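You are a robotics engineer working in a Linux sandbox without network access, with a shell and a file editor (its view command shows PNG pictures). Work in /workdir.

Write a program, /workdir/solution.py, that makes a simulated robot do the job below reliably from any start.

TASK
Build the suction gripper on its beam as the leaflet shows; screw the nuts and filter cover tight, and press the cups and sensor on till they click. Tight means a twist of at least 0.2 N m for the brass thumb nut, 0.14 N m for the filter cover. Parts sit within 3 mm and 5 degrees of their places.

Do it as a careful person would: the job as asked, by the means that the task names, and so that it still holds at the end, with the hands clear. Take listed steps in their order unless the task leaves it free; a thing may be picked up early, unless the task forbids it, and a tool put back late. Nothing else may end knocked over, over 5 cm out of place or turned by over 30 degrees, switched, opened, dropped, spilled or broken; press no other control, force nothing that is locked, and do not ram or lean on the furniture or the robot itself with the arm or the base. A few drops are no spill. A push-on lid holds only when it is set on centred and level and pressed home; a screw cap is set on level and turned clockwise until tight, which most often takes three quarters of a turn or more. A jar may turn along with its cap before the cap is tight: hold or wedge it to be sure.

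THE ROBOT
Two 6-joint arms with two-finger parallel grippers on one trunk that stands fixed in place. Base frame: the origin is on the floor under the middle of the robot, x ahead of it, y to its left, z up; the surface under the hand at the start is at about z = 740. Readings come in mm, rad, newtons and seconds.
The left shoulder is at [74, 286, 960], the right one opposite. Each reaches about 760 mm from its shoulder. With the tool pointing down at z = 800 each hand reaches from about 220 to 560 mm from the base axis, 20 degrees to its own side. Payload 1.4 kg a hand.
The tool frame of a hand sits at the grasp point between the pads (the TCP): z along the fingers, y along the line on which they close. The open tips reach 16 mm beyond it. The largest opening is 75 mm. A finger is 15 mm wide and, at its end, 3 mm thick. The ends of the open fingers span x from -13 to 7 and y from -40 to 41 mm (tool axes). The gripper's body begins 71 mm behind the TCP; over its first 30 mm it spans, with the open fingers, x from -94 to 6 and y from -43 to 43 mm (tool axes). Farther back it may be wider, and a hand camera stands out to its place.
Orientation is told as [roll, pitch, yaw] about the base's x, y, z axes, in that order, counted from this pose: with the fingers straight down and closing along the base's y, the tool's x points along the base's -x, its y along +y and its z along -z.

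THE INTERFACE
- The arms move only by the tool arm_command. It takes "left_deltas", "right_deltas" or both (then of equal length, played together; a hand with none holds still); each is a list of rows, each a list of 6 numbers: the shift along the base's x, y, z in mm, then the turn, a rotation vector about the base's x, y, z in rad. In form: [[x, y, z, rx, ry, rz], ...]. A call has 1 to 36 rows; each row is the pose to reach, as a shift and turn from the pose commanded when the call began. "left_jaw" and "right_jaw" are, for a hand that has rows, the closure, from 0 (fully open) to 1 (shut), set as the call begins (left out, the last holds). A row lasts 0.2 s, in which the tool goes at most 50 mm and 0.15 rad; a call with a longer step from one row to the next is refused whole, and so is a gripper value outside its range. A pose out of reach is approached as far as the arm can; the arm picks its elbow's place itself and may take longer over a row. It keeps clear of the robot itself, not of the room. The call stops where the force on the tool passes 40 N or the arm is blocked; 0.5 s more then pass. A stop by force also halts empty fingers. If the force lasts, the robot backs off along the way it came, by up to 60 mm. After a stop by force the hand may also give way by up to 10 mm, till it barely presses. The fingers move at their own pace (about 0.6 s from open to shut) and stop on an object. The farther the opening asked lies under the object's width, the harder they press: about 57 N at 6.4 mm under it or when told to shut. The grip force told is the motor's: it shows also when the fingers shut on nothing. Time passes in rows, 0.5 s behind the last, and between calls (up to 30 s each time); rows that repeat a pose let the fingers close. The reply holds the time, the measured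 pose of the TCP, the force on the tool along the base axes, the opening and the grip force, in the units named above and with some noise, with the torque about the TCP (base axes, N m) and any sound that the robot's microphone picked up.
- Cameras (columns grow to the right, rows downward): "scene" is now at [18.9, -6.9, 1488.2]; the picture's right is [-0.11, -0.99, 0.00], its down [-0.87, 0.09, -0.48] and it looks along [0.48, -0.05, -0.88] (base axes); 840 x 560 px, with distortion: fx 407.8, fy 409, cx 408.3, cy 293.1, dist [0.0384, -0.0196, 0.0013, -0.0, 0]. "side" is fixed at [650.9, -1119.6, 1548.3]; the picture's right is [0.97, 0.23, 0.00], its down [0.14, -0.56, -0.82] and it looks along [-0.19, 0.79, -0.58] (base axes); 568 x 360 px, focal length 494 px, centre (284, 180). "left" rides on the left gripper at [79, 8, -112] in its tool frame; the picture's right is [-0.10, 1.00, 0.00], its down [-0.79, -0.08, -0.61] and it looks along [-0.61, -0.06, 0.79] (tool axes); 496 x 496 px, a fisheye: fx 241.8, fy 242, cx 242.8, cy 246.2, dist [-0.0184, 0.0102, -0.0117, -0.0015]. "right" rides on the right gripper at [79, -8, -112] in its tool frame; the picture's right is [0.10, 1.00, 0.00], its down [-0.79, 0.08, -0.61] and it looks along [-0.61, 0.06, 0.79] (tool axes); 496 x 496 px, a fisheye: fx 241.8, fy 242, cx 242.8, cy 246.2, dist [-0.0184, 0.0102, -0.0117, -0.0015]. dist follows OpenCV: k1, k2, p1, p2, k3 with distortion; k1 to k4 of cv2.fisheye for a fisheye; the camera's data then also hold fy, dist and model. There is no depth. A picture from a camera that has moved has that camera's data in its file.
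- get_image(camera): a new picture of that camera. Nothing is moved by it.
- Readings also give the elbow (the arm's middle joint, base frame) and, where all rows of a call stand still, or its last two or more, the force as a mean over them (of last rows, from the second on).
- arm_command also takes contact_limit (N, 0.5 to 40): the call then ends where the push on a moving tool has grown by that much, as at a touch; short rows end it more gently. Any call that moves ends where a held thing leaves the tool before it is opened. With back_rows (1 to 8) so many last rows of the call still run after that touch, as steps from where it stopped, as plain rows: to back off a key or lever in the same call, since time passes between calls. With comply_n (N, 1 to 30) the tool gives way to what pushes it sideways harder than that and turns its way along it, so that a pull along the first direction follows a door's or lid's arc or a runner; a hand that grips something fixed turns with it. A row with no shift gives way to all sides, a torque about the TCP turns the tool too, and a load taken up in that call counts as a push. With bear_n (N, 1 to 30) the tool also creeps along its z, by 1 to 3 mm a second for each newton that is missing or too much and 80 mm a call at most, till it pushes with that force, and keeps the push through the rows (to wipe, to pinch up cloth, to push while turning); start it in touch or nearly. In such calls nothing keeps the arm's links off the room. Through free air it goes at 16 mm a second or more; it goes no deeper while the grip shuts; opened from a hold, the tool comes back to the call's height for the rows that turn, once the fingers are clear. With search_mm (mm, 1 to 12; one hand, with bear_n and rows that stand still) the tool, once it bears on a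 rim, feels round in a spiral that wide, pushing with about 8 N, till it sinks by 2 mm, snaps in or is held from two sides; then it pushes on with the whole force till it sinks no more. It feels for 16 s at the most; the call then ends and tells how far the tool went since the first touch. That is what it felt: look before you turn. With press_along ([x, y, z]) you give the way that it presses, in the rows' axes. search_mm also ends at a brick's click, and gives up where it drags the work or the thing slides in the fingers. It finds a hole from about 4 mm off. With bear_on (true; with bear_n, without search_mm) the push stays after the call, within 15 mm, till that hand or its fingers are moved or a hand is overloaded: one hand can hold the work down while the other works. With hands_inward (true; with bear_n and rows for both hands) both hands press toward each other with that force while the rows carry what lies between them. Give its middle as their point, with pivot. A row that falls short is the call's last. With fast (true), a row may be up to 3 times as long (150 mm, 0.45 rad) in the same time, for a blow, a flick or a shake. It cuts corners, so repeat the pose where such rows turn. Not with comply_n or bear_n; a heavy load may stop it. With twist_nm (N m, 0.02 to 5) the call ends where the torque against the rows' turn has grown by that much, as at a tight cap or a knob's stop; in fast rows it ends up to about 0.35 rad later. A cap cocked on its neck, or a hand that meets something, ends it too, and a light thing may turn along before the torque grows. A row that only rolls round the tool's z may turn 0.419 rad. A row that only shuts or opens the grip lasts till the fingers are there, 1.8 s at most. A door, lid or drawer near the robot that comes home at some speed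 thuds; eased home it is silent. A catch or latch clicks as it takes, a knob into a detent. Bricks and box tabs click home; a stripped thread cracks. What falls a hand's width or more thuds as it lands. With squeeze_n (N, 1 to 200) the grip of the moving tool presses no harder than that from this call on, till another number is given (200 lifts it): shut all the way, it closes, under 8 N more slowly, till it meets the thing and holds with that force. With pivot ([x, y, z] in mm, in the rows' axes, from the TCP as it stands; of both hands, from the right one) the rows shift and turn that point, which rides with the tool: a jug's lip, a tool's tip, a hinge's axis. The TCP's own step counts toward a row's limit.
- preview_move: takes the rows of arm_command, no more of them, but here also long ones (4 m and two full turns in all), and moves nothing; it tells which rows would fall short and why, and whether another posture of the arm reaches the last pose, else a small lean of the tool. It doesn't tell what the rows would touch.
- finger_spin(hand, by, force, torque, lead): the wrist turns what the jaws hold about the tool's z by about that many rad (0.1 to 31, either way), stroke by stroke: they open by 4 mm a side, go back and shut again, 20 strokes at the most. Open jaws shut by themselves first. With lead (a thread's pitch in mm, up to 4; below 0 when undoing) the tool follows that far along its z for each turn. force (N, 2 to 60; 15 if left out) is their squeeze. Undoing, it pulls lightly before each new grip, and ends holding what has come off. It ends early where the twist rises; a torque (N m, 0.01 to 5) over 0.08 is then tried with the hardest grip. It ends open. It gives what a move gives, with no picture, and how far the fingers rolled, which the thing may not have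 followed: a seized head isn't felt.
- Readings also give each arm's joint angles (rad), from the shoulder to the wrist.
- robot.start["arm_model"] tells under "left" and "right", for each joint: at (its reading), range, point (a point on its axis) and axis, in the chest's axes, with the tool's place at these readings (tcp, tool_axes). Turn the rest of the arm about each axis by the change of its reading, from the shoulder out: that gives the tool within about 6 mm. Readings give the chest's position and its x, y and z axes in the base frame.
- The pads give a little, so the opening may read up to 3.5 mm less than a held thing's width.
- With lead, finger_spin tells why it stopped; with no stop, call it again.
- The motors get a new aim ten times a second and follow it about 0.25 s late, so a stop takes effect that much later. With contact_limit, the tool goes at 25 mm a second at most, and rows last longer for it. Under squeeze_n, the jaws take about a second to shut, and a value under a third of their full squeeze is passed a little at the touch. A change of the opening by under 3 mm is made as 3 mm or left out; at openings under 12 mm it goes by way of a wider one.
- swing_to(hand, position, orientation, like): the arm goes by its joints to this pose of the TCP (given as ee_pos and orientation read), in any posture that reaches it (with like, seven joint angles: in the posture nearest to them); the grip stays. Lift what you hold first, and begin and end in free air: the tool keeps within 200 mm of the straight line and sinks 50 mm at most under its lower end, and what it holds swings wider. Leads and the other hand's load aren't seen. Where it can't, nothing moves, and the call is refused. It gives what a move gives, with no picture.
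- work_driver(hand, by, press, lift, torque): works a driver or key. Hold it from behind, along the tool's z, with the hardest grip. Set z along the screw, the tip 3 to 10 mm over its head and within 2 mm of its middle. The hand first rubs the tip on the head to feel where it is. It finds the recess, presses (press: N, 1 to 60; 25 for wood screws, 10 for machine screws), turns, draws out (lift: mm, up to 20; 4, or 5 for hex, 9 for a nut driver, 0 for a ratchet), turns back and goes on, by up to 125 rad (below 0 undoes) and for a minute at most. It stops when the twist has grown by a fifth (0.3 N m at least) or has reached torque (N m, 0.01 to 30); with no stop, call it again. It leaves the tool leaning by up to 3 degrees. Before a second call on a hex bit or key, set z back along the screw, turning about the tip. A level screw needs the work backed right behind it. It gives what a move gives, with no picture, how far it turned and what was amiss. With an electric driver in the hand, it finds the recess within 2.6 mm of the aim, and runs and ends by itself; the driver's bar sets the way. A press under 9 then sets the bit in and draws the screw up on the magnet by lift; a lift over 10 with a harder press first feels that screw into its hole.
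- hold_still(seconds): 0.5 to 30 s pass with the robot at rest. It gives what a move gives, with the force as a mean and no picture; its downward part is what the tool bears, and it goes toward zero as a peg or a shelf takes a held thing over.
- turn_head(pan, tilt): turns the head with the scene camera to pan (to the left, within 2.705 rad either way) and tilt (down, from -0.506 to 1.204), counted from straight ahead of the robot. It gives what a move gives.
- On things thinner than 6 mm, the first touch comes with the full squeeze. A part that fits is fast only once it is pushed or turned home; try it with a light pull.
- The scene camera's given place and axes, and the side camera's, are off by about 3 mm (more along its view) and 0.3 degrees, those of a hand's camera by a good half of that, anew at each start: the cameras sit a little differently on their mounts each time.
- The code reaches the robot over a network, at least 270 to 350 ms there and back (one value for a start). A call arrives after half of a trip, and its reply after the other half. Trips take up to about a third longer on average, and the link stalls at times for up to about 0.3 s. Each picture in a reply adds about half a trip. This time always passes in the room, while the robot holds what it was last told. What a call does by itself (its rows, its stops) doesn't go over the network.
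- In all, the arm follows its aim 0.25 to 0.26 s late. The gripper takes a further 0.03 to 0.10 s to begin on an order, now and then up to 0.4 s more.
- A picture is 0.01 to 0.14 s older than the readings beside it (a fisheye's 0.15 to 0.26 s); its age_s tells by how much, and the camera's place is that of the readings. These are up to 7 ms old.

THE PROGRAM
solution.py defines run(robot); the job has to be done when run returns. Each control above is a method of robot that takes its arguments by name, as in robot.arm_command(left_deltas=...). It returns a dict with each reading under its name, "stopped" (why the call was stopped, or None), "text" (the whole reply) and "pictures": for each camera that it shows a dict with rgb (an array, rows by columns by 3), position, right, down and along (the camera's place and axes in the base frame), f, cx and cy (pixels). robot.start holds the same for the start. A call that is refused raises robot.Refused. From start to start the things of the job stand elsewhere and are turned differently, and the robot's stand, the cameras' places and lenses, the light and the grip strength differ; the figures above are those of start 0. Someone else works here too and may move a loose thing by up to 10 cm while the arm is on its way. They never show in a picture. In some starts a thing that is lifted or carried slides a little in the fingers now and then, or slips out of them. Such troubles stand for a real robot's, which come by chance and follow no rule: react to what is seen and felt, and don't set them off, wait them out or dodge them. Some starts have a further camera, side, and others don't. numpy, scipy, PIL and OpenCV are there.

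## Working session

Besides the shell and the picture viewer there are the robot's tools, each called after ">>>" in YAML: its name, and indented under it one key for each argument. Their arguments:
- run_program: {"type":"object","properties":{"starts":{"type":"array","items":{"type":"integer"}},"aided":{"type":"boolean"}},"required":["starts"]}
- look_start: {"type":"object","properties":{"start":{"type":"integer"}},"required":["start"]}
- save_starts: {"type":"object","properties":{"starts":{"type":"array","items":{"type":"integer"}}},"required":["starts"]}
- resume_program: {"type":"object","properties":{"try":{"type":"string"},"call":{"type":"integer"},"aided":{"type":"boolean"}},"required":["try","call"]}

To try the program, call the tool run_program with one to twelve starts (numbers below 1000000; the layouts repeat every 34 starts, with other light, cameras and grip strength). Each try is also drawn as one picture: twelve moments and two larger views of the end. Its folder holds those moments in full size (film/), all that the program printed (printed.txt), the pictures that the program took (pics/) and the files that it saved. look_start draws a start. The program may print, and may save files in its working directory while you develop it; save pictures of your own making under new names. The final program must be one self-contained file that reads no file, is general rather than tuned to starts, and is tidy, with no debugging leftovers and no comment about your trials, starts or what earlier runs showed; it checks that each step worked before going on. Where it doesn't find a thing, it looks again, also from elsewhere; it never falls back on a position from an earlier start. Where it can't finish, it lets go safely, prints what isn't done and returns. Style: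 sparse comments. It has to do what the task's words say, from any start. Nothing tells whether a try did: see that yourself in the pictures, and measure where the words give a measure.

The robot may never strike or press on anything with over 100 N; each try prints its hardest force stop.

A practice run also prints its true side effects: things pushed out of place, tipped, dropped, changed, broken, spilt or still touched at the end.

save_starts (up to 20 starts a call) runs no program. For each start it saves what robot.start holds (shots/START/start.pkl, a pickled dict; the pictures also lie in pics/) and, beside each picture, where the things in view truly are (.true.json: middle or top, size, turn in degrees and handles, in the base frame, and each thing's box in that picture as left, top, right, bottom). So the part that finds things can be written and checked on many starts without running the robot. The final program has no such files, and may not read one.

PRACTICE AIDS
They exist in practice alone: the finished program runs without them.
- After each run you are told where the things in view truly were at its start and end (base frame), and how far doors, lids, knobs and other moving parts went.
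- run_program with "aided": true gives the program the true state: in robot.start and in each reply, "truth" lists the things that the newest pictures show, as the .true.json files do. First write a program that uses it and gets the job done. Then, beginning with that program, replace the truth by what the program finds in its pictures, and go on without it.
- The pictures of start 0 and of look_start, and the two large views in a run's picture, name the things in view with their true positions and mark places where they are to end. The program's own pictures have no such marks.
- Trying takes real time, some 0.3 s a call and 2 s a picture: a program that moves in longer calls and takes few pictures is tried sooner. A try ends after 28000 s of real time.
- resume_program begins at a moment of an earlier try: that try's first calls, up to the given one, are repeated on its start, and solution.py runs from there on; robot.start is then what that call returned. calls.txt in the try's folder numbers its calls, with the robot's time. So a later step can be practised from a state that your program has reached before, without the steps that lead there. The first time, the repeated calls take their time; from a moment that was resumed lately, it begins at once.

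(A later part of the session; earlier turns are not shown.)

```bash
cd /workdir; cat src/30_arm.py
```

```text
# ---------------------------------------------------------------- an arm

FLEX = np.array([0, 1.2, -2.0, 10.0, 0, 0]) * 1e-3          # rad per N m, between reading and link
BACKLASH = np.array([3.3, 1.7, 0.3, 1.4, 3.3, 2.5]) * 1e-3
INWARD = rad(70)                                            # the trunk stops the first joint soon after
STIFFNESS = np.array([80.0, 80.0, 80.0, 10.0, 10.0, 10.0])  # N m per rad
# What is learnt of an arm: joint offsets, their local drift, its base's shift against the beam, its camera's turn.
ERROR_SPREAD = np.r_[rad([1.7, 1.0, 1.0, 2.8, 1.6, 3.6]), np.array([1.5, 2, 2, 3, 2.5, 2.5]) * 1e-3, 9, 7, 1.5, [0.003] * 3]
LEAD_SPREAD = np.array([3.0, 4.0, 5.0, 8.0, 7.0, 6.0]) * 1e-3
PULSE_GAIN = np.array([0.6, 0.7, 0.6, 0.45, 0.45, 0.5])
PULSE_NOISE = np.array([1.5, 3.0, 4.0, 2.0, 1.5, 2.0]) * 1e-3
# Newtons down, ahead and aside, in the order in which a push fit is tried.
PRESSES = [(6, 0, 0), (12, 0, 0), (17, 0, 0), (21, 0, 0), (24, 0, 0), (24, -3, 0), (24, 3, 0), (24, 0, 3), (24, 0, -3),
           (27, 0, 0), (27, -6, 0), (27, 6, 0), (30, 0, 0)]

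# Outline of the open right gripper as its camera sees it: segments in tool axes.
GRIPPER_OUTLINE = np.array([
    [11.4, 56.2, -57.3, 10.1, 42.6, -20.8], [9.7, 41.3, -15.8, 7.9, 38.7, 8.7], [-4.4, 36.5, 13.6, -43.9, 36.3, -43.2],
    [4.7, 37.4, 14.7, -1.1, 37.5, 15.3], [-21.2, 51.8, -69.5, 15.2, 52.4, -69.0], [9.7, -44.0, -20.6, 12.0, -55.9, -55.2],
    [7.6, -39.5, 8.6, 9.3, -42.7, -15.9], [-35.1, -36.9, -32.9, -1.3, -35.8, 9.4], [11.9, -56.1, -58.0, 12.9, -55.4, -73.3],
    [2.2, 18.7, -72.2, 1.2, -0.8, -71.8], [9.3, -6.3, -66.0, 9.3, -24.2, -66.0], [-4.6, -2.0, -67.4, -4.6, -1.7, -60.4],
]).reshape(-1, 2, 3)

# A finger from its inner face outward: (z, x from, x to, thickness).
FINGER = np.array([(16, -3, 7, 2), (8, -8, 8, 3), (-20, -28, 10, 6.5), (-48, -47, 11.5, 15), (-58, -75, 12, 19),
                   (-72, -94, 13, 19)], float)


def gripper_hulls(opening):
    """Convex pieces of the gripper, in tool axes."""
    hulls = [corners((13, -94), (-46, 46), (-65, -100)), corners((-10, -75), (-32, 32), (-100, -200))]
    for s in (-1, 1):
        rings = [corners((x0, x1), s * (opening / 2 + np.array([0, thick])), [z]) for z, x0, x1, thick in FINGER]
        hulls += [np.vstack(pair) for pair in zip(rings, rings[1:])]
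    return hulls


def nominal_mount(side):
    along = unit([-0.6117, 0.0594 * side, 0.7888])
    right = np.array([0.0976 * side, 0.9952, 0])
    right = unit(right - along * (along @ right))
    return pose(np.c_[right, np.cross(along, right), along], [78.5, -7.8 * side, -112.3])


def blend(A, B, t, turn=None):
    """Pose between A and B; a tool that closes level keeps doing so."""
    turn = wrap(yaw_of(B) - yaw_of(A)) if turn is None else turn
    rest = logm((rz(turn) @ A[:3, :3]).T @ B[:3, :3])
    return pose(rz(turn * t) @ A[:3, :3] @ expm(rest * t), A[:3, 3] * (1 - t) + B[:3, 3] * t)


class Arm:
    """Moves one arm by its true pose, working against the friction of each joint."""

    def __init__(self, robot, name):
        self.robot, self.name = robot, name
        self.errors, self.doubt = np.zeros(18), np.diag(ERROR_SPREAD**2)
        self.play, self.seat = np.zeros(6), nominal_mount(SIDE[name])
        self.lead_trim, self.pulse_trim = np.zeros((2, 6)), np.zeros((2, 6))
        self.travel, self.snaps, self.slip, self.barred = np.zeros(6), 0, None, []
        self.q = self.joints(robot.start)
        self.take(robot.start)
        self.lead_doubt = np.diag(np.r_[np.zeros(6), LEAD_SPREAD, LEAD_SPREAD]**2)
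        self.reset_aim(0.5)

    def reset_aim(self, spread, strain=0.0):
        """Takes the measured pose for the commanded one, with so many mm of doubt."""
        self.aim = forward(self.name, self.q + strain)
        self.lead_doubt[:6], self.lead_doubt[:, :6] = 0, 0
        self.lead_doubt[:6, :6] = np.diag(spread * np.repeat([1, 0.004], 3))**2

    def joints(self, reply):
        return np.delete(reply[self.name + "_joint angles"], 2)

    def take(self, reply):
        q = self.joints(reply)
        self.play = np.clip(self.play + (q - self.q) / BACKLASH, -1, 1)
        self.travel += abs(q - self.q)
        self.q, self.reply = q, reply
        self.snaps += any(sound in str(reply.get("heard")) for sound in ("snap", "click"))
        self.opening = reply[self.name + "_opening"]
        self.force = np.array(reply.get(self.name + "_mean force", reply[self.name + "_contact_force"]))
        self.load = jacobian(self.name, q).T @ np.r_[1e-3 * self.force, reply[self.name + "_torque"]]

    @property
    def offset(self):
        return self.errors[:6] + self.errors[6:12]

    @property
    def base(self):
        return self.errors[12:15]

    @property
    def mount(self):
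        return self.seat @ pose(expm(self.errors[15:]))

    @property
    def link_angles(self):
        return self.q + self.offset + FLEX * gravity(self.name, self.q) - BACKLASH * self.play

    @property
    def tool(self):
        return shifted(forward(self.name, self.link_angles), self.base)

    def jacobian(self, point):
        return jacobian(self.name, self.link_angles, point - self.base)

    def reading_for(self, T):
        q = inverse(self.name, shifted(T, -self.base))
        return q - self.offset - FLEX * gravity(self.name, q)

    def slack(self, T):
        """How far the nearest joint is from its limit at these poses."""
        q = inverse(self.name, shifted(T, -self.base))
        limits = np.minimum(q - self.offset - Q_MIN, Q_MAX - q + self.offset).min(-1)
        for barred in self.barred:
            limits = np.minimum(limits, norm(q - self.offset - barred, axis=-1))
        return np.minimum(limits, np.minimum(q[..., 2] - Q_MIN[2], 2.5 * (INWARD - q[..., 0])))

    def friction(self, q):
        """Half width of each joint's dead band, and the command offset at its middle."""
        load = gravity(self.name, q)
        band = np.array([6.5, 10, 5, 22, 18, 14]) + np.array([0, 2.3, 2.7, 8, 8, 8]) * abs(load)
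        return band * 1e-3, -np.array([0, 0.5, 0.8, 4, 4, 4]) * load * 1e-3

    def send(self, commands, opening=None, resumes=2, **options):
        """Plays joint commands, one a row. A stop for a slip in the fingers is noted, and the move goes on."""
        poses = []
        for q in commands:
            T, before = forward(self.name, np.clip(q, Q_MIN + 0.005, Q_MAX - 0.005)), poses[-1] if poses else self.aim
            step = gap(before, T)
            n = int(max(norm(step[:3]) / 49, norm(step[3:]) / 0.145) / (3 if options.get("fast") else 1)) + 1
            poses += [twist(step * (k + 1) / n, before[:3, 3]) @ before for k in range(n)]
        if opening is not None:
            options[self.name + "_jaw"] = float(np.clip(1 - opening / 75, 0, 1))
        for i in range(0, len(poses), 36):
            rows = [gap(self.aim, T).tolist() for T in poses[i:i + 36]]
            reply = self.robot.arm_command(**{self.name + "_deltas": rows}, **options)
            self.take(reply)
            if reply["stopped"]:
                self.reset_aim(4.0)
                if "left the tool" in reply["stopped"] and resumes:
                    self.slip = self.tool[:3, 3]
                    nearest = norm(np.array(commands) - self.q, axis=1).argmin()
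                    return self.send(commands[nearest:], None, resumes - 1, **options)
                break
            if any("out of reach" in key for key in reply):
                self.barred = self.barred[-3:] + [self.q]
                self.reset_aim(6.0, -self.load / STIFFNESS)
                raise Trouble(f"the {self.name} arm fell short")
            self.aim = poses[i:i + 36][-1]
        return reply

    def rest_command(self):
        return self.q + self.friction(self.q)[1]

    def commands_for(self, poses):
        """Commands that lead each joint by its friction, the readings they should give and the ways they end in."""
        commands, way, last = [], np.zeros(6), self.q - BACKLASH * self.play
        for T in poses:
            q = self.reading_for(T)
            way = np.clip(way + (q - last) / 0.002, -1, 1)
            band, sag = self.friction(q)
            lead = band + np.where(way > 0, *self.lead_trim)
            commands.append(q + sag + way * (lead + BACKLASH))
            last = q
        return commands, last + way * BACKLASH, way

    def route(self, targets, speed):
        """Poses a row apart through the targets, easing in and out."""
        poses = [self.tool] + list(targets)
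        steps = [gap(a, b) for a, b in zip(poses, poses[1:])]
        knots = np.cumsum([0] + [max(norm(s[:3]), 330 * norm(s[3:]), 1e-3) for s in steps])
        n = int(knots[-1] / (0.2 * speed) * 1.3) + 2
        t = np.arange(1, n + 1) / n
        places = np.interp((t - 0.3 * np.sin(2 * np.pi * t) / (2 * np.pi)) * knots[-1], knots, np.arange(len(knots)))
        spans = np.minimum(places.astype(int), len(steps) - 1)
        return [blend(poses[k], poses[k + 1], u - k) for k, u in zip(spans, places)]

    def glide(self, *targets, speed=200, opening=None, free=True):
        before = self.q
        commands, goal, way = self.commands_for(self.route(targets, speed))
        stretched = goal[2] < 0.62     # a nearly straight elbow follows late
        reply = self.send(commands + commands[-1:] * (2 + 3 * stretched) + [goal + self.friction(goal)[1]] * (1 + stretched), opening)
        if reply["stopped"]:
            raise Trouble(f"the {self.name} arm was stopped: {reply['stopped']}")
        if free:
            self.learn(goal, way * (abs(goal - before) > 0.02) * (abs(way) > 0.9))

    def learn(self, goal, way):
        """Kalman update of the commanded pose and the leads from where the moved joints came to rest."""
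        R, moved = self.aim[:3, :3], way != 0
        turn = np.eye(6)
        turn[3:, 3:] = R
        H = np.c_[np.linalg.solve(jacobian(self.name, self.q), turn), np.diag(way > 0) * -1, np.diag(way < 0)][moved]
        P = self.lead_doubt + np.diag(np.r_[np.zeros(6), LEAD_SPREAD, LEAD_SPREAD] * 0.15)**2
        S = H @ P @ H.T + np.diag(LEAD_SPREAD[moved] * 0.5)**2
        limit = 3 * np.sqrt(np.diag(S))
        K = P @ H.T @ np.linalg.inv(S)
        x, self.lead_doubt = K @ np.clip((self.q - goal)[moved], -limit, limit), P - K @ H @ P
        self.aim = pose(R @ expm(x[3:6]), self.aim[:3, 3] + x[:3])
        self.lead_trim = self.lead_trim + x[6:].reshape(2, 6)

    def nudge(self, step):
        """Moves joints by a few mrad with one short pulse of the command."""
        way, before = np.sign(step), self.q
        step = step + BACKLASH * (way - self.play) * abs(way)
        band, sag = self.friction(before)
        kick = way * (1.55 * band + np.where(way > 0, *self.pulse_trim)) + step / PULSE_GAIN
        rest = before + sag
        self.send([rest, rest + kick, rest], fast=True)
        learn = 0.6 * np.clip((step - self.q + before) * way, -0.006, 0.006) / PULSE_GAIN
        self.pulse_trim = np.clip(self.pulse_trim + learn * np.array([way > 0, way < 0]), -0.02, 0.03)

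    def settle(self, target, tolerance=(1.0, 1.0, 1.0, 0.02), point=(0, 0, 0), tries=6, slant=(0, 0)):
        """Brings a point of the tool within the tolerance (x, y, z, turn) of its target, x and y counted along a slant."""
        weight = np.diag(1 / np.r_[tolerance[:3], [tolerance[3]] * 3])
        weight[:2, 2] = -np.divide(slant, tolerance[:2])
        here = pose(None, point)
        for attempt in range(tries + 1):
            error = weight @ gap(self.tool @ here, target @ here)
            if abs(error).max() < 1 or attempt == tries:
                return abs(error).max()
            J = weight @ self.jacobian(apply(self.tool, point))
            plans = []
            for use in map(np.array, itertools.product((0, 1), repeat=6)):
                step = np.linalg.solve((J * use).T @ (J * use) + np.eye(6) * 0.03**-2, (J * use).T @ error)
                noise = (PULSE_NOISE + 0.15 * abs(step)) * use
                plans.append((norm(error - J @ step)**2 + 0.4 * norm(J * noise)**2, step * use))
            cost, step = min(plans, key=lambda plan: plan[0])
            if cost > norm(error)**2 - 0.3:
                return abs(error).max()
            if abs(step).max() > 0.025:
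                self.glide(target, speed=60)
            else:
                self.nudge(step)

    def grip(self, opening, rows=3, **options):
        self.send([self.rest_command()] * rows, opening, **options)

    def relax(self):
        self.grip(None, 2)

    def bearing_down(self, commands, point, force, aside=(0, 0)):
        """The commands with a downward push at a point added."""
        wrench = 1e-3 * np.r_[aside, -force, 0, 0, 0]
        return [q + jacobian(self.name, q + self.offset, point - self.base).T @ wrench / STIFFNESS for q in commands]

    def dip_commands(self, point, depth):
        """Commands that lower a point by the shoulder alone, which keeps it from straying sideways."""
        band, sag = self.friction(self.q)
        way, drop = np.sign(depth), depth / -self.jacobian(point)[2, 1]
        lead = way * (band[1] + self.lead_trim[int(way < 0), 1]) + BACKLASH[1] * (way - self.play[1])
        return [self.q + sag + np.eye(6)[1] * (lead + drop * k / 3) for k in (1, 2, 3, 3)]

    def slant(self, point):
        """How far a point goes along x and y for each mm that the shoulder lifts it."""
        way = self.jacobian(point)[:3, 1]
        return way[:2] / way[2]

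    def twirl(self, target, point, depth, force, angles):
        """Sets a point down and turns to and fro about it under a light push, so that a hole finds its pin."""
        path = np.concatenate([np.linspace(a, b, int(abs(b - a) / 0.1) + 2)[1:] for a, b in zip((0, *angles), angles)])
        commands = self.bearing_down(self.commands_for([turned(target, a, point) for a in path])[0], point, force)
        self.send(self.dip_commands(point, depth) + commands + commands[-1:], fast=True)

    def push(self, target, point, force):
        commands = self.commands_for(self.route([target], 30))[0]
        commands = [self.bearing_down([q], point, force * (k + 1) / len(commands))[0] for k, q in enumerate(commands)]
        self.send(commands + commands[-1:] * 2)

    def snap_down(self, point):
        """Presses down at a point ever harder, then rocks, till a snap is heard. Returns whether it was."""
        rest, before, ahead = self.rest_command(), self.snaps, rz(yaw_of(self.tool))[:2, :2]
        for force, *aside in PRESSES:
            reply = self.send(self.bearing_down([rest] * 3, point, force, ahead @ aside))
            note('  force', force, aside, (apply(self.tool, TIP) - point) @ rz(yaw_of(self.tool)), self.force @ rz(yaw_of(self.tool)))
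            if self.snaps > before or reply["stopped"]:
                break
        self.send([q for share in (0.6, 0.3, 0) for q in self.bearing_down([rest] * 2, point, share * force)])
        self.unsettle(0.08)
        return self.snaps > before

    def stroke(self, start, centre, angle, opening, wait, force=0.0, **options):
        """Sets the fingers, waits so many rows for them and turns about the vertical through the centre."""
        n = int(abs(angle) / (0.17 if angle < 0 else 0.24)) + 2
        t = np.arange(1, n + 1) / n
        t = t - 0.2 * np.sin(2 * np.pi * t) / (2 * np.pi)
        commands, goal, _ = self.commands_for([turned(start, angle * u, centre) for u in t])
        commands = self.bearing_down(commands, centre, force)
        rows = [self.rest_command()] * wait + commands + commands[-1:] + [goal + self.friction(goal)[1]]
        return self.send(rows, opening, fast=True, **options)

    def twist_about(self, point):
        """The torque on the tool about the vertical through a point, N m."""
        return self.reply[self.name + "_torque"][2] + 1e-3 * np.cross(self.tool[:3, 3] - point, self.force)[2]

    def picture(self):
        keep = np.ones(18)
        keep[6:12] = np.exp(-self.travel.sum() / 1.5 - 0.15 * np.minimum(self.travel / 0.005, 1))
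        self.errors, self.travel = self.errors * keep, np.zeros(6)
        self.doubt = self.doubt * np.outer(keep, keep) + np.diag(ERROR_SPREAD**2 * (1 - keep**2))
        view = View(self.robot.get_image(camera=self.name)["pictures"][self.name], self.tool @ self.mount)
        for hull in gripper_hulls(self.opening):
            view.hide(apply(self.tool, hull))
        return view

    def sensitivity(self, view):
        """How the arm's errors move things in its picture, and the spread of that twist about the camera."""
        G = np.zeros((6, 18))
        G[:, :6] = G[:, 6:12] = -self.jacobian(view.eye)
        G[:3, 12:15], G[3:, 15:] = -np.eye(3), -view.C[:3, :3]
        return G, G @ self.doubt @ G.T + np.diag([0.3] * 3 + [0.0007] * 3)**2

    def doubt_at(self, view, point):
        """Covariance of where a point appears in a view, from the arm's errors."""
        A = np.c_[np.eye(3), np.cross(np.eye(3), point - view.eye).T]
        return A @ self.sensitivity(view)[1] @ A.T

    def unsettle(self, share):
        self.doubt = self.doubt + np.diag(share * ERROR_SPREAD)**2

    def correct(self, view, G, S, fit):
        self.errors = self.errors + self.doubt @ G.T @ np.linalg.solve(S, fit.x)
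        view.C = self.tool @ self.mount

    def calibrate(self, view, marks, others):
        """Kalman update of the arm's errors from the beam and what is fixed on it. Returns the fit's score."""
        G, S = self.sensitivity(view)
        fit, unsure = view.fit(marks, others, S, (6, 4, 3, 2, 2), view.eye, room=True), np.diag(S)[3:].max() > 0.012**2
        if unsure or (fit.score < 0.62 and fit.count > 150):
            more = np.diag(0.35 * ERROR_SPREAD)**2
            wide = S + G @ more @ G.T + unsure * np.diag([6] * 3 + [0.015] * 3)**2
            best = search_beam(view, marks, others, wide, fit, 20 if unsure else 5 * (fit.score < 0.45))
            note('  search', fit.score, int(fit.count), best.score, int(best.count), deg(best.x - fit.x))
            if best.score > max(fit.score + 0.07 * (not unsure), 0.58):
                self.doubt = self.doubt + more
                self.correct(view, G, wide, best)
                G, S = self.sensitivity(view)
                fit = view.fit(marks, others, S, (4, 3, 2, 2), view.eye, room=True)
        if fit.score < (0.65 if unsure else 0.45) or fit.count < (150 if unsure else 80):
            return 0.0
        self.correct(view, G, S, fit)
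        W, PG = np.linalg.inv(S), self.doubt @ G.T
        self.doubt = self.doubt - PG @ (W - W @ np.linalg.solve(fit.info + W, W)) @ PG.T
        self.doubt = (self.doubt + self.doubt.T) / 2
        return fit.score

    def seat_camera(self, view):
        """Finds how the camera sits on its mount from the outline of the open fingers."""
        side, t = SIDE[self.name], np.linspace(0, 1, 10)[:, None]
        ends = GRIPPER_OUTLINE * [1, side, 1]
        P = (ends[:, :1] * (1 - t) + ends[:, 1:] * t).reshape(-1, 3)
        G = np.repeat(unit(ends[:, 1] - ends[:, 0]), 10, 0) * side
        sigma, x = np.array([2.0] * 3 + [0.003] * 3), np.zeros(6)

        def seat(x):
            return nominal_mount(side) @ pose(expm(x[3:]), x[:3])

        for reach in (10, 7, 4, 3, 2, 2):
            uv, n = view.lens.across(inv(seat(x)), P, G)
            offset, quality = match(view.image, uv, n, np.full((len(P), 3), 1 / 240), reach)
            J = np.stack([((view.lens.project(apply(inv(seat(x + e)), P)) - uv) * n).sum(1) / e.sum()
                          for e in np.diag(sigma * 1e-3)], 1)
            dx = np.zeros(6)
            for _ in range(4):
                w = quality / (1 + ((offset - J @ dx) / max(0.3 * reach, 0.5))**2)**2
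                dx = np.linalg.solve((J.T * w) @ J + np.diag(sigma**-2), (J.T * w) @ offset - x / sigma**2)
            x = x + dx
        return np.mean((quality > 0) & (abs(offset - J @ dx) < 0.7)), seat(x)


def search_beam(view, marks, others, spread, fit, tries):
    """Looks for a better fit of the beam: slid along its length, and from scattered starts."""
    def fitted(start, reaches):
        return view.fit(marks, others, spread, reaches, view.eye, start, room=True)

    def slid(fit):
        for _ in range(2):
            shift = view.displaced(fit.D).slide(marks, others, 36) if fit.score > 0.3 else 0 * UP
            if abs(shift[1]) > 1.5 or (norm(shift) > 4 and fit.score < 0.7):
                fit = max(fit, fitted(fit.x + [*shift, 0, 0, 0], (5, 4, 3, 2, 2)), key=worth)
        return fit

    def worth(fit):
        return fit.score * np.sqrt(fit.count)

    best = slid(fit)
    for start in view.scatter(marks, others, spread, view.eye, tries) if tries and best.score < 0.8 else ():
        best = max(best, slid(fitted(start, (6, 5, 4, 3, 2, 2))), key=worth)
        if best.score > 0.8:
            break
    return best


def find_beam(view):
    """Searches a picture from a fixed camera for the beam. Returns the score and the body."""
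    P, G, gauges, weight = view.outline([Body(BEAM, pose(None, (540, 0, TABLE)))], [])
    keep = np.random.default_rng(0).random(len(P)) < weight * 500 / max(weight.sum(), 1)
    P, G, gauges = P[keep] - (540, 0, TABLE), G[keep], gauges[keep]
    if len(P) < 50:
        return 0.0, None
    image, ys, guesses = cv2.GaussianBlur(view.image, (0, 0), 1.0), np.arange(-120, 121, 6), []
    for yaw, x in itertools.product(rad([-4, -2, 0, 2, 4]), range(380, 720, 3)):
        n = view.lens.across(inv(view.C) @ pose(rz(yaw), (x, 0, TABLE)), P, G)[1]
        uv = view.project(P @ rz(yaw).T + np.c_[0 * ys + x, ys, 0 * ys + TABLE][:, None])
        merit = np.clip(((sample(image, uv + 2 * n) - sample(image, uv - 2 * n)) * gauges).sum(2), -0.3, 0.7).mean(1)
        guesses.append((merit.max(), x, ys[merit.argmax()], yaw))
    found = []
    for _, x, y, yaw in sorted(guesses)[-4:]:
        beam = Body(BEAM, pose(rz(yaw), (x, y, TABLE)))
        fit = view.fit([beam], [], [10, 10, 3, 0.004, 0.004, 0.02], (4, 3, 2, 2, 2))
        T = fit.D @ beam.T
        found.append((fit.score, Body(BEAM, pose(rz(yaw_of(T)), (T[0, 3], T[1, 3], TABLE)))))
    return max(found, key=lambda f: f[0])
```

```bash
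cd /workdir; sed -n 296,368p src/60_job.py; cat src/50_plan.py
```

```text
        for _ in range(3):
            if soft and abs(arm.opening - CUP_HOLD + 0.2) > 0.45:
                arm.grip(CUP_HOLD + 7)
                arm.grip(CUP_HOLD, 5)
        note('closed', arm.opening, arm.reply[arm.name + '_grip_force'], true_of(part))
        if not soft and not handle.width - 4.5 < arm.opening < handle.width + 3:
            arm.grip(move.hold.opening)
            part.doubt = 4.0
            raise Trouble(f"the fingers did not take the {part.kind}")
        self.world.loose.remove(part)
        self.held, self.handle, self.hold = part, handle, self.squared(part, handle, inv(arm.tool) @ part.T)
        self.hold_doubt, arm.slip = np.diag([1.4, 0.8, 1.2, 0.02, 0.025, 0.02])**2, None

    @staticmethod
    def squared(part, handle, hold):
        """A part's pose in the tool's axes once the fingers have centred it and turned it square."""
        R, point = hold[:3, :3], apply(hold, handle.point)
        if handle.axis is None:
            R = expm(-np.arcsin(R[1, 2]) * unit(np.cross(R[:, 2], [0, 1, 0]))) @ R
            R = R @ rz(np.arctan2(-R[1, 0], R[1, 1])) if part.kind in ROUND else R
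        else:
            across = R[:, handle.axis] * np.sign(R[1, handle.axis])
            R = expm(np.cross(across, [0, 1, 0])) @ R
        return pose(R, point * [1, 0, 1] - R @ handle.point)

    def release(self, arm, opening):
        arm.relax()
        self.follow()
        self.held = None
        arm.grip(opening, 4)

    def put(self, move):
        arm, part = move.hold.arm, self.held

        def goal(height):
            T = grasp_pose(np.r_[move.spot, TABLE], move.end_heading, move.end_lean)
            return raised(T, TABLE + height - apply(T @ self.hold, part.shape.hull)[:, 2].min())

        self.travel(arm, goal(20))
        self.sight(arm)
        arm.glide(goal(2.5), speed=50)
        arm.settle(goal(2), (3, 3, 1, 0.05), GRIP, 3)
        arm.send(arm.dip_commands(apply(arm.tool, GRIP), 3))
        note('put', apply(arm.tool @ self.hold, part.shape.hull)[:, 2].min(), arm.force)
        self.release(arm, move.hold.opening)
        R = part.T[:3, :3]
        if part.kind in ROUND and abs(R[2, 2]) < 0.7:
            R = rz(bearing(R[:, 2])) @ ry(rad(84 if part.kind == "cup" else 90))
        else:
            k = abs(R[2]).argmax()
            axis = np.cross(R[:, k] * np.sign(R[2, k]), UP)
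            R = expm(unit(axis) * np.arcsin(norm(axis))) @ R
        swing = 0.6 * (R - part.T[:3, :3]) @ part.shape.centre
        part = self.world.resting(part.kind, R, (part.centre + swing)[:2])
        part.doubt = 3.0
        self.world.loose.append(part)
        self.rise(arm, 40)
        view = self.look(arm)
        if not self.refit(arm, view, part):
            self.lose(part, view)
        part.doubt = 2.5

    def goal(self, move, height, offset=(0, 0)):
        """The tool's pose that has the held part over its seat, offset along and across the heading."""
        seat, grip = move.seat, inv(self.hold)
        if seat.kind in ROUND:
            S = pose(rz(move.end_heading - yaw_of(grip)), seat.p)
        else:
            S = min((seat.T @ pose(rz(turn)) for turn in (0, np.pi)), key=lambda S: abs(wrap(yaw_of(S @ grip) - move.end_heading)))
        return shifted(S @ grip, rz(move.end_heading) @ [*offset, height])

    @property
    def foot(self):


# ---------------------------------------------------------------- planning

GRIP = np.array([1.0, 0, 8])    # tool axes: the middle of a hold
TIP = np.array([6.0, 0, 15.5])  # and where the shut fingers press
LEAN_STEP = rad(5)
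LEANS, HEADINGS = np.arange(-7, 12) * LEAN_STEP, rad(np.arange(-180, 180, 7.5))
RELAY = 3.0                     # cost of setting a part down and taking it up again

# A handle closes along one of the part's axes, or on something round where the axis is None.
Handle = namedtuple("Handle", "point axis width cost lift", defaults=(0, 0))
HANDLES = {
    "cross arm": [Handle((0, y, 22), 0, 22, cost) for y, cost in ((0, 0), (-28, 2), (28, 2), (-56, 6), (56, 6))]
    + [Handle((0, y, 35), None, 10.6, 7) for y in (-NIPPLE_Y, NIPPLE_Y)],
    "nut": [Handle((0, 0, 13), None, 25.5), Handle((0, 0, 13), None, 25.5, 2, 4.5)],
    "cup": [Handle((0, 0, 13), None, 22.8), Handle((0, 0, 13), None, 22.8, 2, 5.5)],
    "filter": [Handle((0, 0, 16), None, 16), Handle((0, 0, 16), None, 16, 2, 5.5)],
    "cover": [Handle((0, 0, 24), None, 29.6)],
    "sensor": [Handle((0, 0, 20), 1, 33.8), Handle((0, 0, 20), 0, 18, 0.5)],
}
Hold = namedtuple("Hold", "arm handle opening point headings costs")
Move = namedtuple("Move", "cost part hold heading lean seat spot end_heading end_lean", defaults=(None,) * 8)
NO_MOVE = Move(np.inf)


def cheapest(moves):
    return min(moves, key=lambda move: move.cost, default=NO_MOVE)


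def lowest_index(costs):
    return np.unravel_index(costs.argmin(), costs.shape)


def grasp_pose(point, heading, lean, reach=GRIP):
    return tool_pose(point, heading, lean) @ pose(None, -reach)


def heading_and_lean(T):
    along = T[:3, 2] @ rz(yaw_of(T))
    return yaw_of(T), np.arctan2(along[0], -along[2])


@functools.lru_cache(None)
def hand_cloud(hand, opening):
    """Points on the fingers, the gripper's body, the camera and the wrist, in tool axes."""
    z = np.arange(16, -72, -3.0)
    back, front, thick = (np.interp(-z, -FINGER[:, 0], FINGER[:, k]) for k in (1, 2, 3))
    fingers = [np.c_[x, s * (opening / 2 + k * thick), z] for s in (-1, 1) for x in (back, front) for k in (0, 1)]
    tips = corners((-0.5, 2, 4.5), (-opening / 2 - 1, opening / 2 + 1), [16])
    across = np.linspace(-46, 46, 11)
    body = [corners(np.linspace(-94, 13, 12), across, [-65]), corners((-94, 13), across, (-74, -83, -92, -100))]
    camera = apply(nominal_mount(SIDE[hand]), corners((-12, -4, 4, 12), (-12, -4, 4, 12), (-22, -10, 2)))
    wrist = WRIST + 58 * unit(corners(*[(-3, -1, 1, 3)] * 3))
    return np.vstack(fingers + [tips] + body + [camera, wrist]).astype(np.float32)


class Relief:
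    """Height map of the table, widened by several margins."""

    MARGINS = (0, 2.5, 5, 7.5, 10)

    def __init__(self, world, without=None, ghosts=()):
        heights = world.ground()
        for body in world.bodies(without, *world.leaflet) + list(ghosts):
            draw(heights, body)
        self.levels, self.wall = [cv2.dilate(heights, disc(margin)) for margin in self.MARGINS], world.wall

    @staticmethod
    def place(poses, cloud):
        poses = poses.astype(np.float32)
        return cloud @ poses[:, :3, :3].transpose(0, 2, 1) + poses[:, None, :3, 3]

    def clearance(self, poses, cloud):
        """Room round the cloud at each pose; room under it counts for more than room beside it."""
        X = self.place(poses, cloud)
        (i, j), z = cells(X), X[..., 2]
        room, near = np.full(z.shape, 12.0), z - self.levels[-1][i, j] < 5
        i, j, z = i[near], j[near], z[near]
        room[near] = np.min([np.hypot(max(margin - CELL / 2, 0), 2.5 * np.maximum(z - heights[i, j], 0))
                             for margin, heights in zip(self.MARGINS, self.levels)], 0)
        return np.minimum(room.min(1), 0.5 * (self.wall - X[..., 1].max(1)))

    def headroom(self, poses, cloud):
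        X = self.place(poses, cloud)
        return (X[..., 2] - cv2.dilate(self.levels[-1], disc(10))[cells(X)]).min(1)


def lean_cost(lean):
    return ((lean - rad(18)) / rad(28))**2


def rate(arm, relief, point, headings, opening, reach=GRIP):
    """How awkward it is to have the hand at a point, for each heading and lean."""
    T = np.tile(np.eye(4), (len(headings), len(LEANS), 1, 1))
    T[..., :3, :3] = np.array([rz(h) for h in headings])[:, None] @ np.array([ry(-lean) @ DOWN for lean in LEANS])
    T[..., :3, 3] = point - T[..., :3, :3] @ reach
    slack = np.minimum(arm.slack(T), arm.slack(raised(T, 30)) + 0.06)
    room = np.zeros(slack.shape)
    room[slack > 0.12] = relief.clearance(T[slack > 0.12], hand_cloud(arm.name, round(opening)))
    turn = wrap(headings - bearing(point - shoulder(arm.name)))[:, None]
    costs = lean_cost(LEANS) + (turn / rad(75))**2 + 20 * np.maximum(0.45 - slack, 0)**2 + 0.14 * np.maximum(7.5 - room, 0)**2
    return np.where(room > 1.5, costs, np.inf)


def closings(part, handle):
    """Where the fingers take a handle, and the headings at which they close level on it."""
    point, axis = apply(part.T, handle.point), part.T[:3, 2]
    point[2] = max(point[2], apply(part.T, part.shape.hull)[:, 2].min() + 12.5) + handle.lift
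    if handle.axis is None:
        return point, HEADINGS if abs(axis[2]) > 0.97 else bearing(axis) + np.array([0, np.pi])
    across = part.T[:3, handle.axis]
    return point, bearing(across) + np.array([-0.5, 0.5] if abs(across[2]) < 0.25 else []) * np.pi


def tippings(part, heading):
    """Ways to set down a part held at this heading: lean steps to make, the tip that leaves it at rest, and the cost."""
    ahead, aside, up = part.T[:3, 2] @ rz(heading)
    if part.upright or abs(aside) > 0.3:
        return [(0, 0.0, 0.0)]
    ways = []
    for rest in (0, np.pi / 2, -np.pi / 2):
        tip = wrap(np.arctan2(ahead, up) - rest)
        for steps in range(-len(LEANS) + 1, len(LEANS)):
            short = abs(tip - steps * LEAN_STEP)
            if short < rad(19) and abs(steps) <= abs(tip) / LEAN_STEP + 0.5:
                ways.append((steps, tip, (short / rad(14))**2))
    return ways


def stepped(costs, steps):
    """Costs over the leans, read so many steps further on."""
    k = np.arange(len(LEANS)) + steps
    return np.where((k >= 0) & (k < len(LEANS)), costs[..., k % len(LEANS)], np.inf)


class Planner:
    """Chooses hands, holds and places for the things as they stand now."""

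    def __init__(self, world, arms):
        self.world, self.arms, self.relief, self.placings = world, arms, Relief(world), {}

    def holds(self, part, relief):
        found, best = [], np.inf
        for handle, (spare, extra) in itertools.product(HANDLES[part.kind], ((16, 0), (9, 1.5))):
            point, headings = closings(part, handle)
            extra += handle.cost
            if len(headings) == 0 or (len(headings) > 2 and best < extra + 1):
                continue
            trailing = (part.centre - point)[:2] @ [np.cos(headings), np.sin(headings)] < -15
            for arm in self.arms:
                costs = rate(arm, relief, point, headings, handle.width + spare) + extra
                costs[np.ix_(trailing, LEANS > rad(31))] = np.inf
                if np.isfinite(costs.min()):
                    found.append(Hold(arm, handle, handle.width + spare, point, headings, costs))
                    best = min(best, costs.min())
        return found

    def effort(self, part, ghosts=()):
        """The cost of the easiest hold on a part."""
        return min([hold.costs.min() for hold in self.holds(part, Relief(self.world, part, ghosts))] + [np.inf])

    def placing(self, seat, arm, handle, turn):
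        """Headings and costs for holding a part at its seat, with room to turn it to and fro."""
        key = seat, arm, handle, turn
        if key not in self.placings:
            point, headings = closings(Part(seat.kind, seat.home @ pose(rz(turn))), handle)
            costs = sum(rate(arm, self.relief, point, headings + swing, handle.width + 12) for swing in (-0.22, 0.22))
            self.placings[key] = headings, costs + 3.0 * (LEANS < 0)
        return self.placings[key]

    def ease(self, seat):
        handles = [handle for handle in HANDLES[seat.kind] if handle.cost < 3]
        return min(self.placing(seat, arm, handle, 0)[1].min() + handle.cost for arm in self.arms for handle in handles)

    def direct(self, part, holds, seat):
        """The best way to carry a part to its seat in one hold."""
        moves = []
        for hold in holds if part.upright else ():
            if part.kind in ROUND:
                headings, costs = self.placing(seat, hold.arm, hold.handle, 0)
                total = hold.costs.min(0) + costs.min(0)
                k = total.argmin()
                moves.append(Move(total[k], part, hold, hold.headings[hold.costs[:, k].argmin()], LEANS[k],
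                                  seat, None, headings[costs[:, k].argmin()], LEANS[k]))
            for turn in (0, np.pi) if hold.handle.axis is not None and hold.handle.cost < 3 else ():
                headings, costs = self.placing(seat, hold.arm, hold.handle, turn)
                i, k = lowest_index(hold.costs + costs)
                moves.append(Move(hold.costs[i, k] + costs[i, k], part, hold, hold.headings[i], LEANS[k],
                                  seat, None, headings[i], LEANS[k]))
        return cheapest(moves)

    def ghosts(self, kind, bars=None):
        """What will stand on the beam, or on some of its cross arms, by the last part of a kind."""
        order = list(NEEDED)
        return [seat for seat in self.world.seats if not seat.filled and order.index(seat.kind) <= order.index(kind)
                and (bars is None or any(abs(seat.p[1] - bar.p[1]) < 20 for bar in bars))]

    def spots(self, without):
        """Free places on the table, and a map of the room round each cell."""
        taken = np.zeros(GRID.shape[:2], np.float32)
        for body in self.world.bodies(without) + self.ghosts("sensor"):
            draw(taken, body)
        room = cv2.distanceTransform(((taken == 0) & self.world.top).astype(np.uint8), cv2.DIST_L2, 5) * CELL
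        reach = np.array([norm(GRID - shoulder(hand)[:2], axis=-1) for hand in SIDE])
        merit = np.where((room > 27) & (reach.min(0) < 620), np.minimum(room, 50) - 0.04 * abs(reach - 470).mean(0), -99)
        found = []
        while merit.max() > -99 and len(found) < 22:
            found.append(GRID[lowest_index(-merit)])
            merit[norm(GRID - found[-1], axis=-1) < 50] = -99
        return found, room

    def onward(self, part, relief, seats):
        """What it will cost to bring a part to one of the seats from where it would then rest."""
        holds, ease = self.holds(part, relief), min(map(self.ease, seats))
        costs = [hold.costs.min() + 3 * RELAY + ease for hold in holds] + [np.inf]
        if part.upright:
            return min([c - RELAY for c in costs] + [self.direct(part, holds, seat).cost for seat in seats])
        for hold in holds:
            for heading, row in zip(hold.headings, hold.costs) if len(hold.headings) == 2 else ():
                costs += [(row + stepped(lean_cost(LEANS), steps)).min() + cost + RELAY + ease
                          for steps, tip, cost in tippings(part, heading)
                          if (ry(-tip) @ rz(-heading) @ part.T[:3, 2])[2] > 0.9]
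        return min(costs)

    def puts(self, part, holds, spots):
        """Ways to set a part down elsewhere: the move, the part at rest there, and a key for its like."""
        relief, headings, tables = Relief(self.world, part), HEADINGS[::2], {}
        for hold in holds:
            spins = part.kind in ROUND and len(hold.headings) > 2
            for i in [None] if spins else np.argsort(hold.costs.min(1))[:2]:
                rows = hold.costs.argmin(0) if spins else np.full(len(LEANS), i)
                pick, heading = hold.costs[rows, np.arange(len(LEANS))], hold.headings[rows[0]]
                local = pose(rz(-heading)) @ shifted(part.T, -hold.point)
                for steps, tip, extra in tippings(part, heading):
                    if not np.isfinite((pick + stepped(0 * LEANS, steps)).min()):
                        continue
                    tipped = pose(ry(-steps * LEAN_STEP)) @ local
                    height = round(0.5 - apply(tipped, part.shape.hull)[:, 2].min() / 2) * 2 - 1
                    rest = ry(-tip) @ local[:3, :3]
                    plain = part.kind in ROUND and rest[2, 2] > 0.9
                    for n, spot in enumerate(spots):
                        key = hold.arm, n, height, hold.opening
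                        if key not in tables:
                            tables[key] = rate(hold.arm, relief, np.r_[spot, TABLE + height], headings, hold.opening)
                        total = pick + stepped(tables[key], steps) + extra + RELAY
                        for j in [lowest_index(total)[0]] if plain else np.flatnonzero(np.isfinite(total.min(1))):
                            k, R = total[j].argmin(), rz(headings[j])
                            move = Move(total[j, k], part, hold, hold.headings[rows[k]], LEANS[k],
                                        None, spot, headings[j], LEANS[k] + steps * LEAN_STEP)
                            xy = spot + R[:2] @ apply(tipped, part.shape.centre)
                            yield move, R @ rest, xy, (n, plain or tuple(np.round(5 * R @ rest)[:, 1:].flat))

    def relocation(self, part, holds, seats, in_the_way=False):
        """The best way to set a part down where it is easier to take to one of the seats."""
        later, (spots, room) = Relief(self.world, part, self.ghosts(part.kind)), self.spots(None if in_the_way else part)
        outline, ease = part.shape.edges(UP)[0], min(map(self.ease, seats))
        best, known, staying = NO_MOVE, {}, self.onward(part, later, seats)
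        for move, R, xy, key in sorted(self.puts(part, holds, spots), key=lambda put: put[0].cost):
            if move.cost + ease >= best.cost:
                break
            if move.cost + ease + (RELAY + 2) * (R[2, 2] < 0.9) >= best.cost:
                continue
            if key not in known:
                there = self.world.resting(part.kind, R, xy)
                free = room[cells(apply(there.T, outline))].min()
                known[key] = self.onward(there, later, seats) + (max(36 - free, 0) / 14)**2 if free > 10 else np.inf
            if known[key] < staying - 1 or in_the_way:
                best = cheapest([best, move._replace(cost=move.cost + known[key])])
        return best

    def open_seats(self, kind):
        return [seat for seat in self.world.seats if seat.kind == kind and not seat.filled]

    def clearing(self, part):
        return self.relocation(part, self.holds(part, Relief(self.world, part)), self.open_seats(part.kind), True)

    def unloading(self, arm, part, handle):
        """The best way to set down a part that is in the hand."""
        heading, lean = heading_and_lean(arm.tool)
        costs = np.where(abs(LEANS - lean) == abs(LEANS - lean).min(), 0, np.inf)[None]
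        hold = Hold(arm, handle, handle.width + 14, apply(arm.tool, GRIP), np.array([heading]), costs)
        return self.relocation(part, [hold], self.open_seats(part.kind), True)

    def next_move(self, kind):
        parts, seats = [part for part in self.world.loose if part.kind == kind], self.open_seats(kind)
        holds = [self.holds(part, Relief(self.world, part)) for part in parts]
        effort = np.array([min([hold.costs.min() for hold in ways] + [200]) for ways in holds])
        direct = [[self.direct(part, ways, seat) for seat in seats] for part, ways in zip(parts, holds)]
        relayed = effort[:, None] + RELAY + np.minimum([self.ease(seat) for seat in seats], 200)
        costs = np.minimum([[move.cost for move in row] for row in direct], relayed + 1.5)
        due = np.array([seat.p[0] > max(other.p[0] for other in seats) - 50 for seat in seats])
        urge = np.zeros(len(parts))
        if kind == "cross arm":
            urge = np.minimum([self.effort(part, self.ghosts(kind)) for part in parts], effort + 20) - effort
        pairs = [(i, j) for i, j in zip(*linear_sum_assignment(costs * (1 + 0.2 * due)))]
        for i, j in sorted(pairs, key=lambda p: (not due[p[1]], costs[p] - urge[p[0]])):
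            move = direct[i][j]
            if move.cost > relayed[i, j] + 0.5:
                move = cheapest([move, self.relocation(parts[i], holds[i], [seats[j]])])
            if np.isfinite(move.cost):
                return self.rescue(move) or move
        return cheapest(self.clearing(other) for part in parts for other in self.world.loose
                        if other is not part and norm(other.centre - part.centre) < other.shape.radius + 50)

    def rescue(self, move):
        """A move for a part that this cross arm and what goes on it would shut in."""
        if move.seat is None or move.part.kind != "cross arm":
            return None
        bars = [seat for seat in self.world.fitted if seat.kind == "cross arm"] + [move.seat]
        for part in sorted(self.world.loose, key=lambda part: part.p[0]):
            if part is not move.part and part.centre[0] > self.world.beam.p[0] - 150:
                later = self.effort(part, self.ghosts(part.kind, bars))
                if later > 4 and later > self.effort(part) + 1.5:
                    clearing = self.clearing(part)
                    if np.isfinite(clearing.cost):
                        return clearing
        return None

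    def stance(self, point, opening, reach=GRIP, without=None):
        """The best hand for a point, with its heading and lean."""
        relief = Relief(self.world, without)
        tables = [rate(arm, relief, point, HEADINGS, opening, reach) for arm in self.arms]
        n, i, k = lowest_index(np.array(tables))
        if not np.isfinite(tables[n][i, k]):
            raise Trouble("no hand reaches there")
        return self.arms[n], HEADINGS[i], LEANS[k]

    def sweep(self, seat, opening):
        """The best hand and lean for screwing a part, and the headings between which it turns."""
        relief, point, best = Relief(self.world, seat), apply(seat.home, HANDLES[seat.kind][0].point), (np.inf,)
        for arm in self.arms:
            costs = rate(arm, relief, point, HEADINGS, opening) + 3.0 * (LEANS < 0)
            for steps in range(3, 17):
                window = np.array([np.roll(costs, -n, 0) for n in range(steps + 1)])
                total = window.max(0) + window.mean(0) + 3 * (16 / steps - 1)
                i, k = lowest_index(total)
                if total[i, k] < best[0]:
                    best = total[i, k], arm, LEANS[k], HEADINGS[i] + steps * rad(7.5), HEADINGS[i]
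        if not np.isfinite(best[0]):
            raise Trouble(f"no room to turn the {seat.kind}")
        return best[1:]
```

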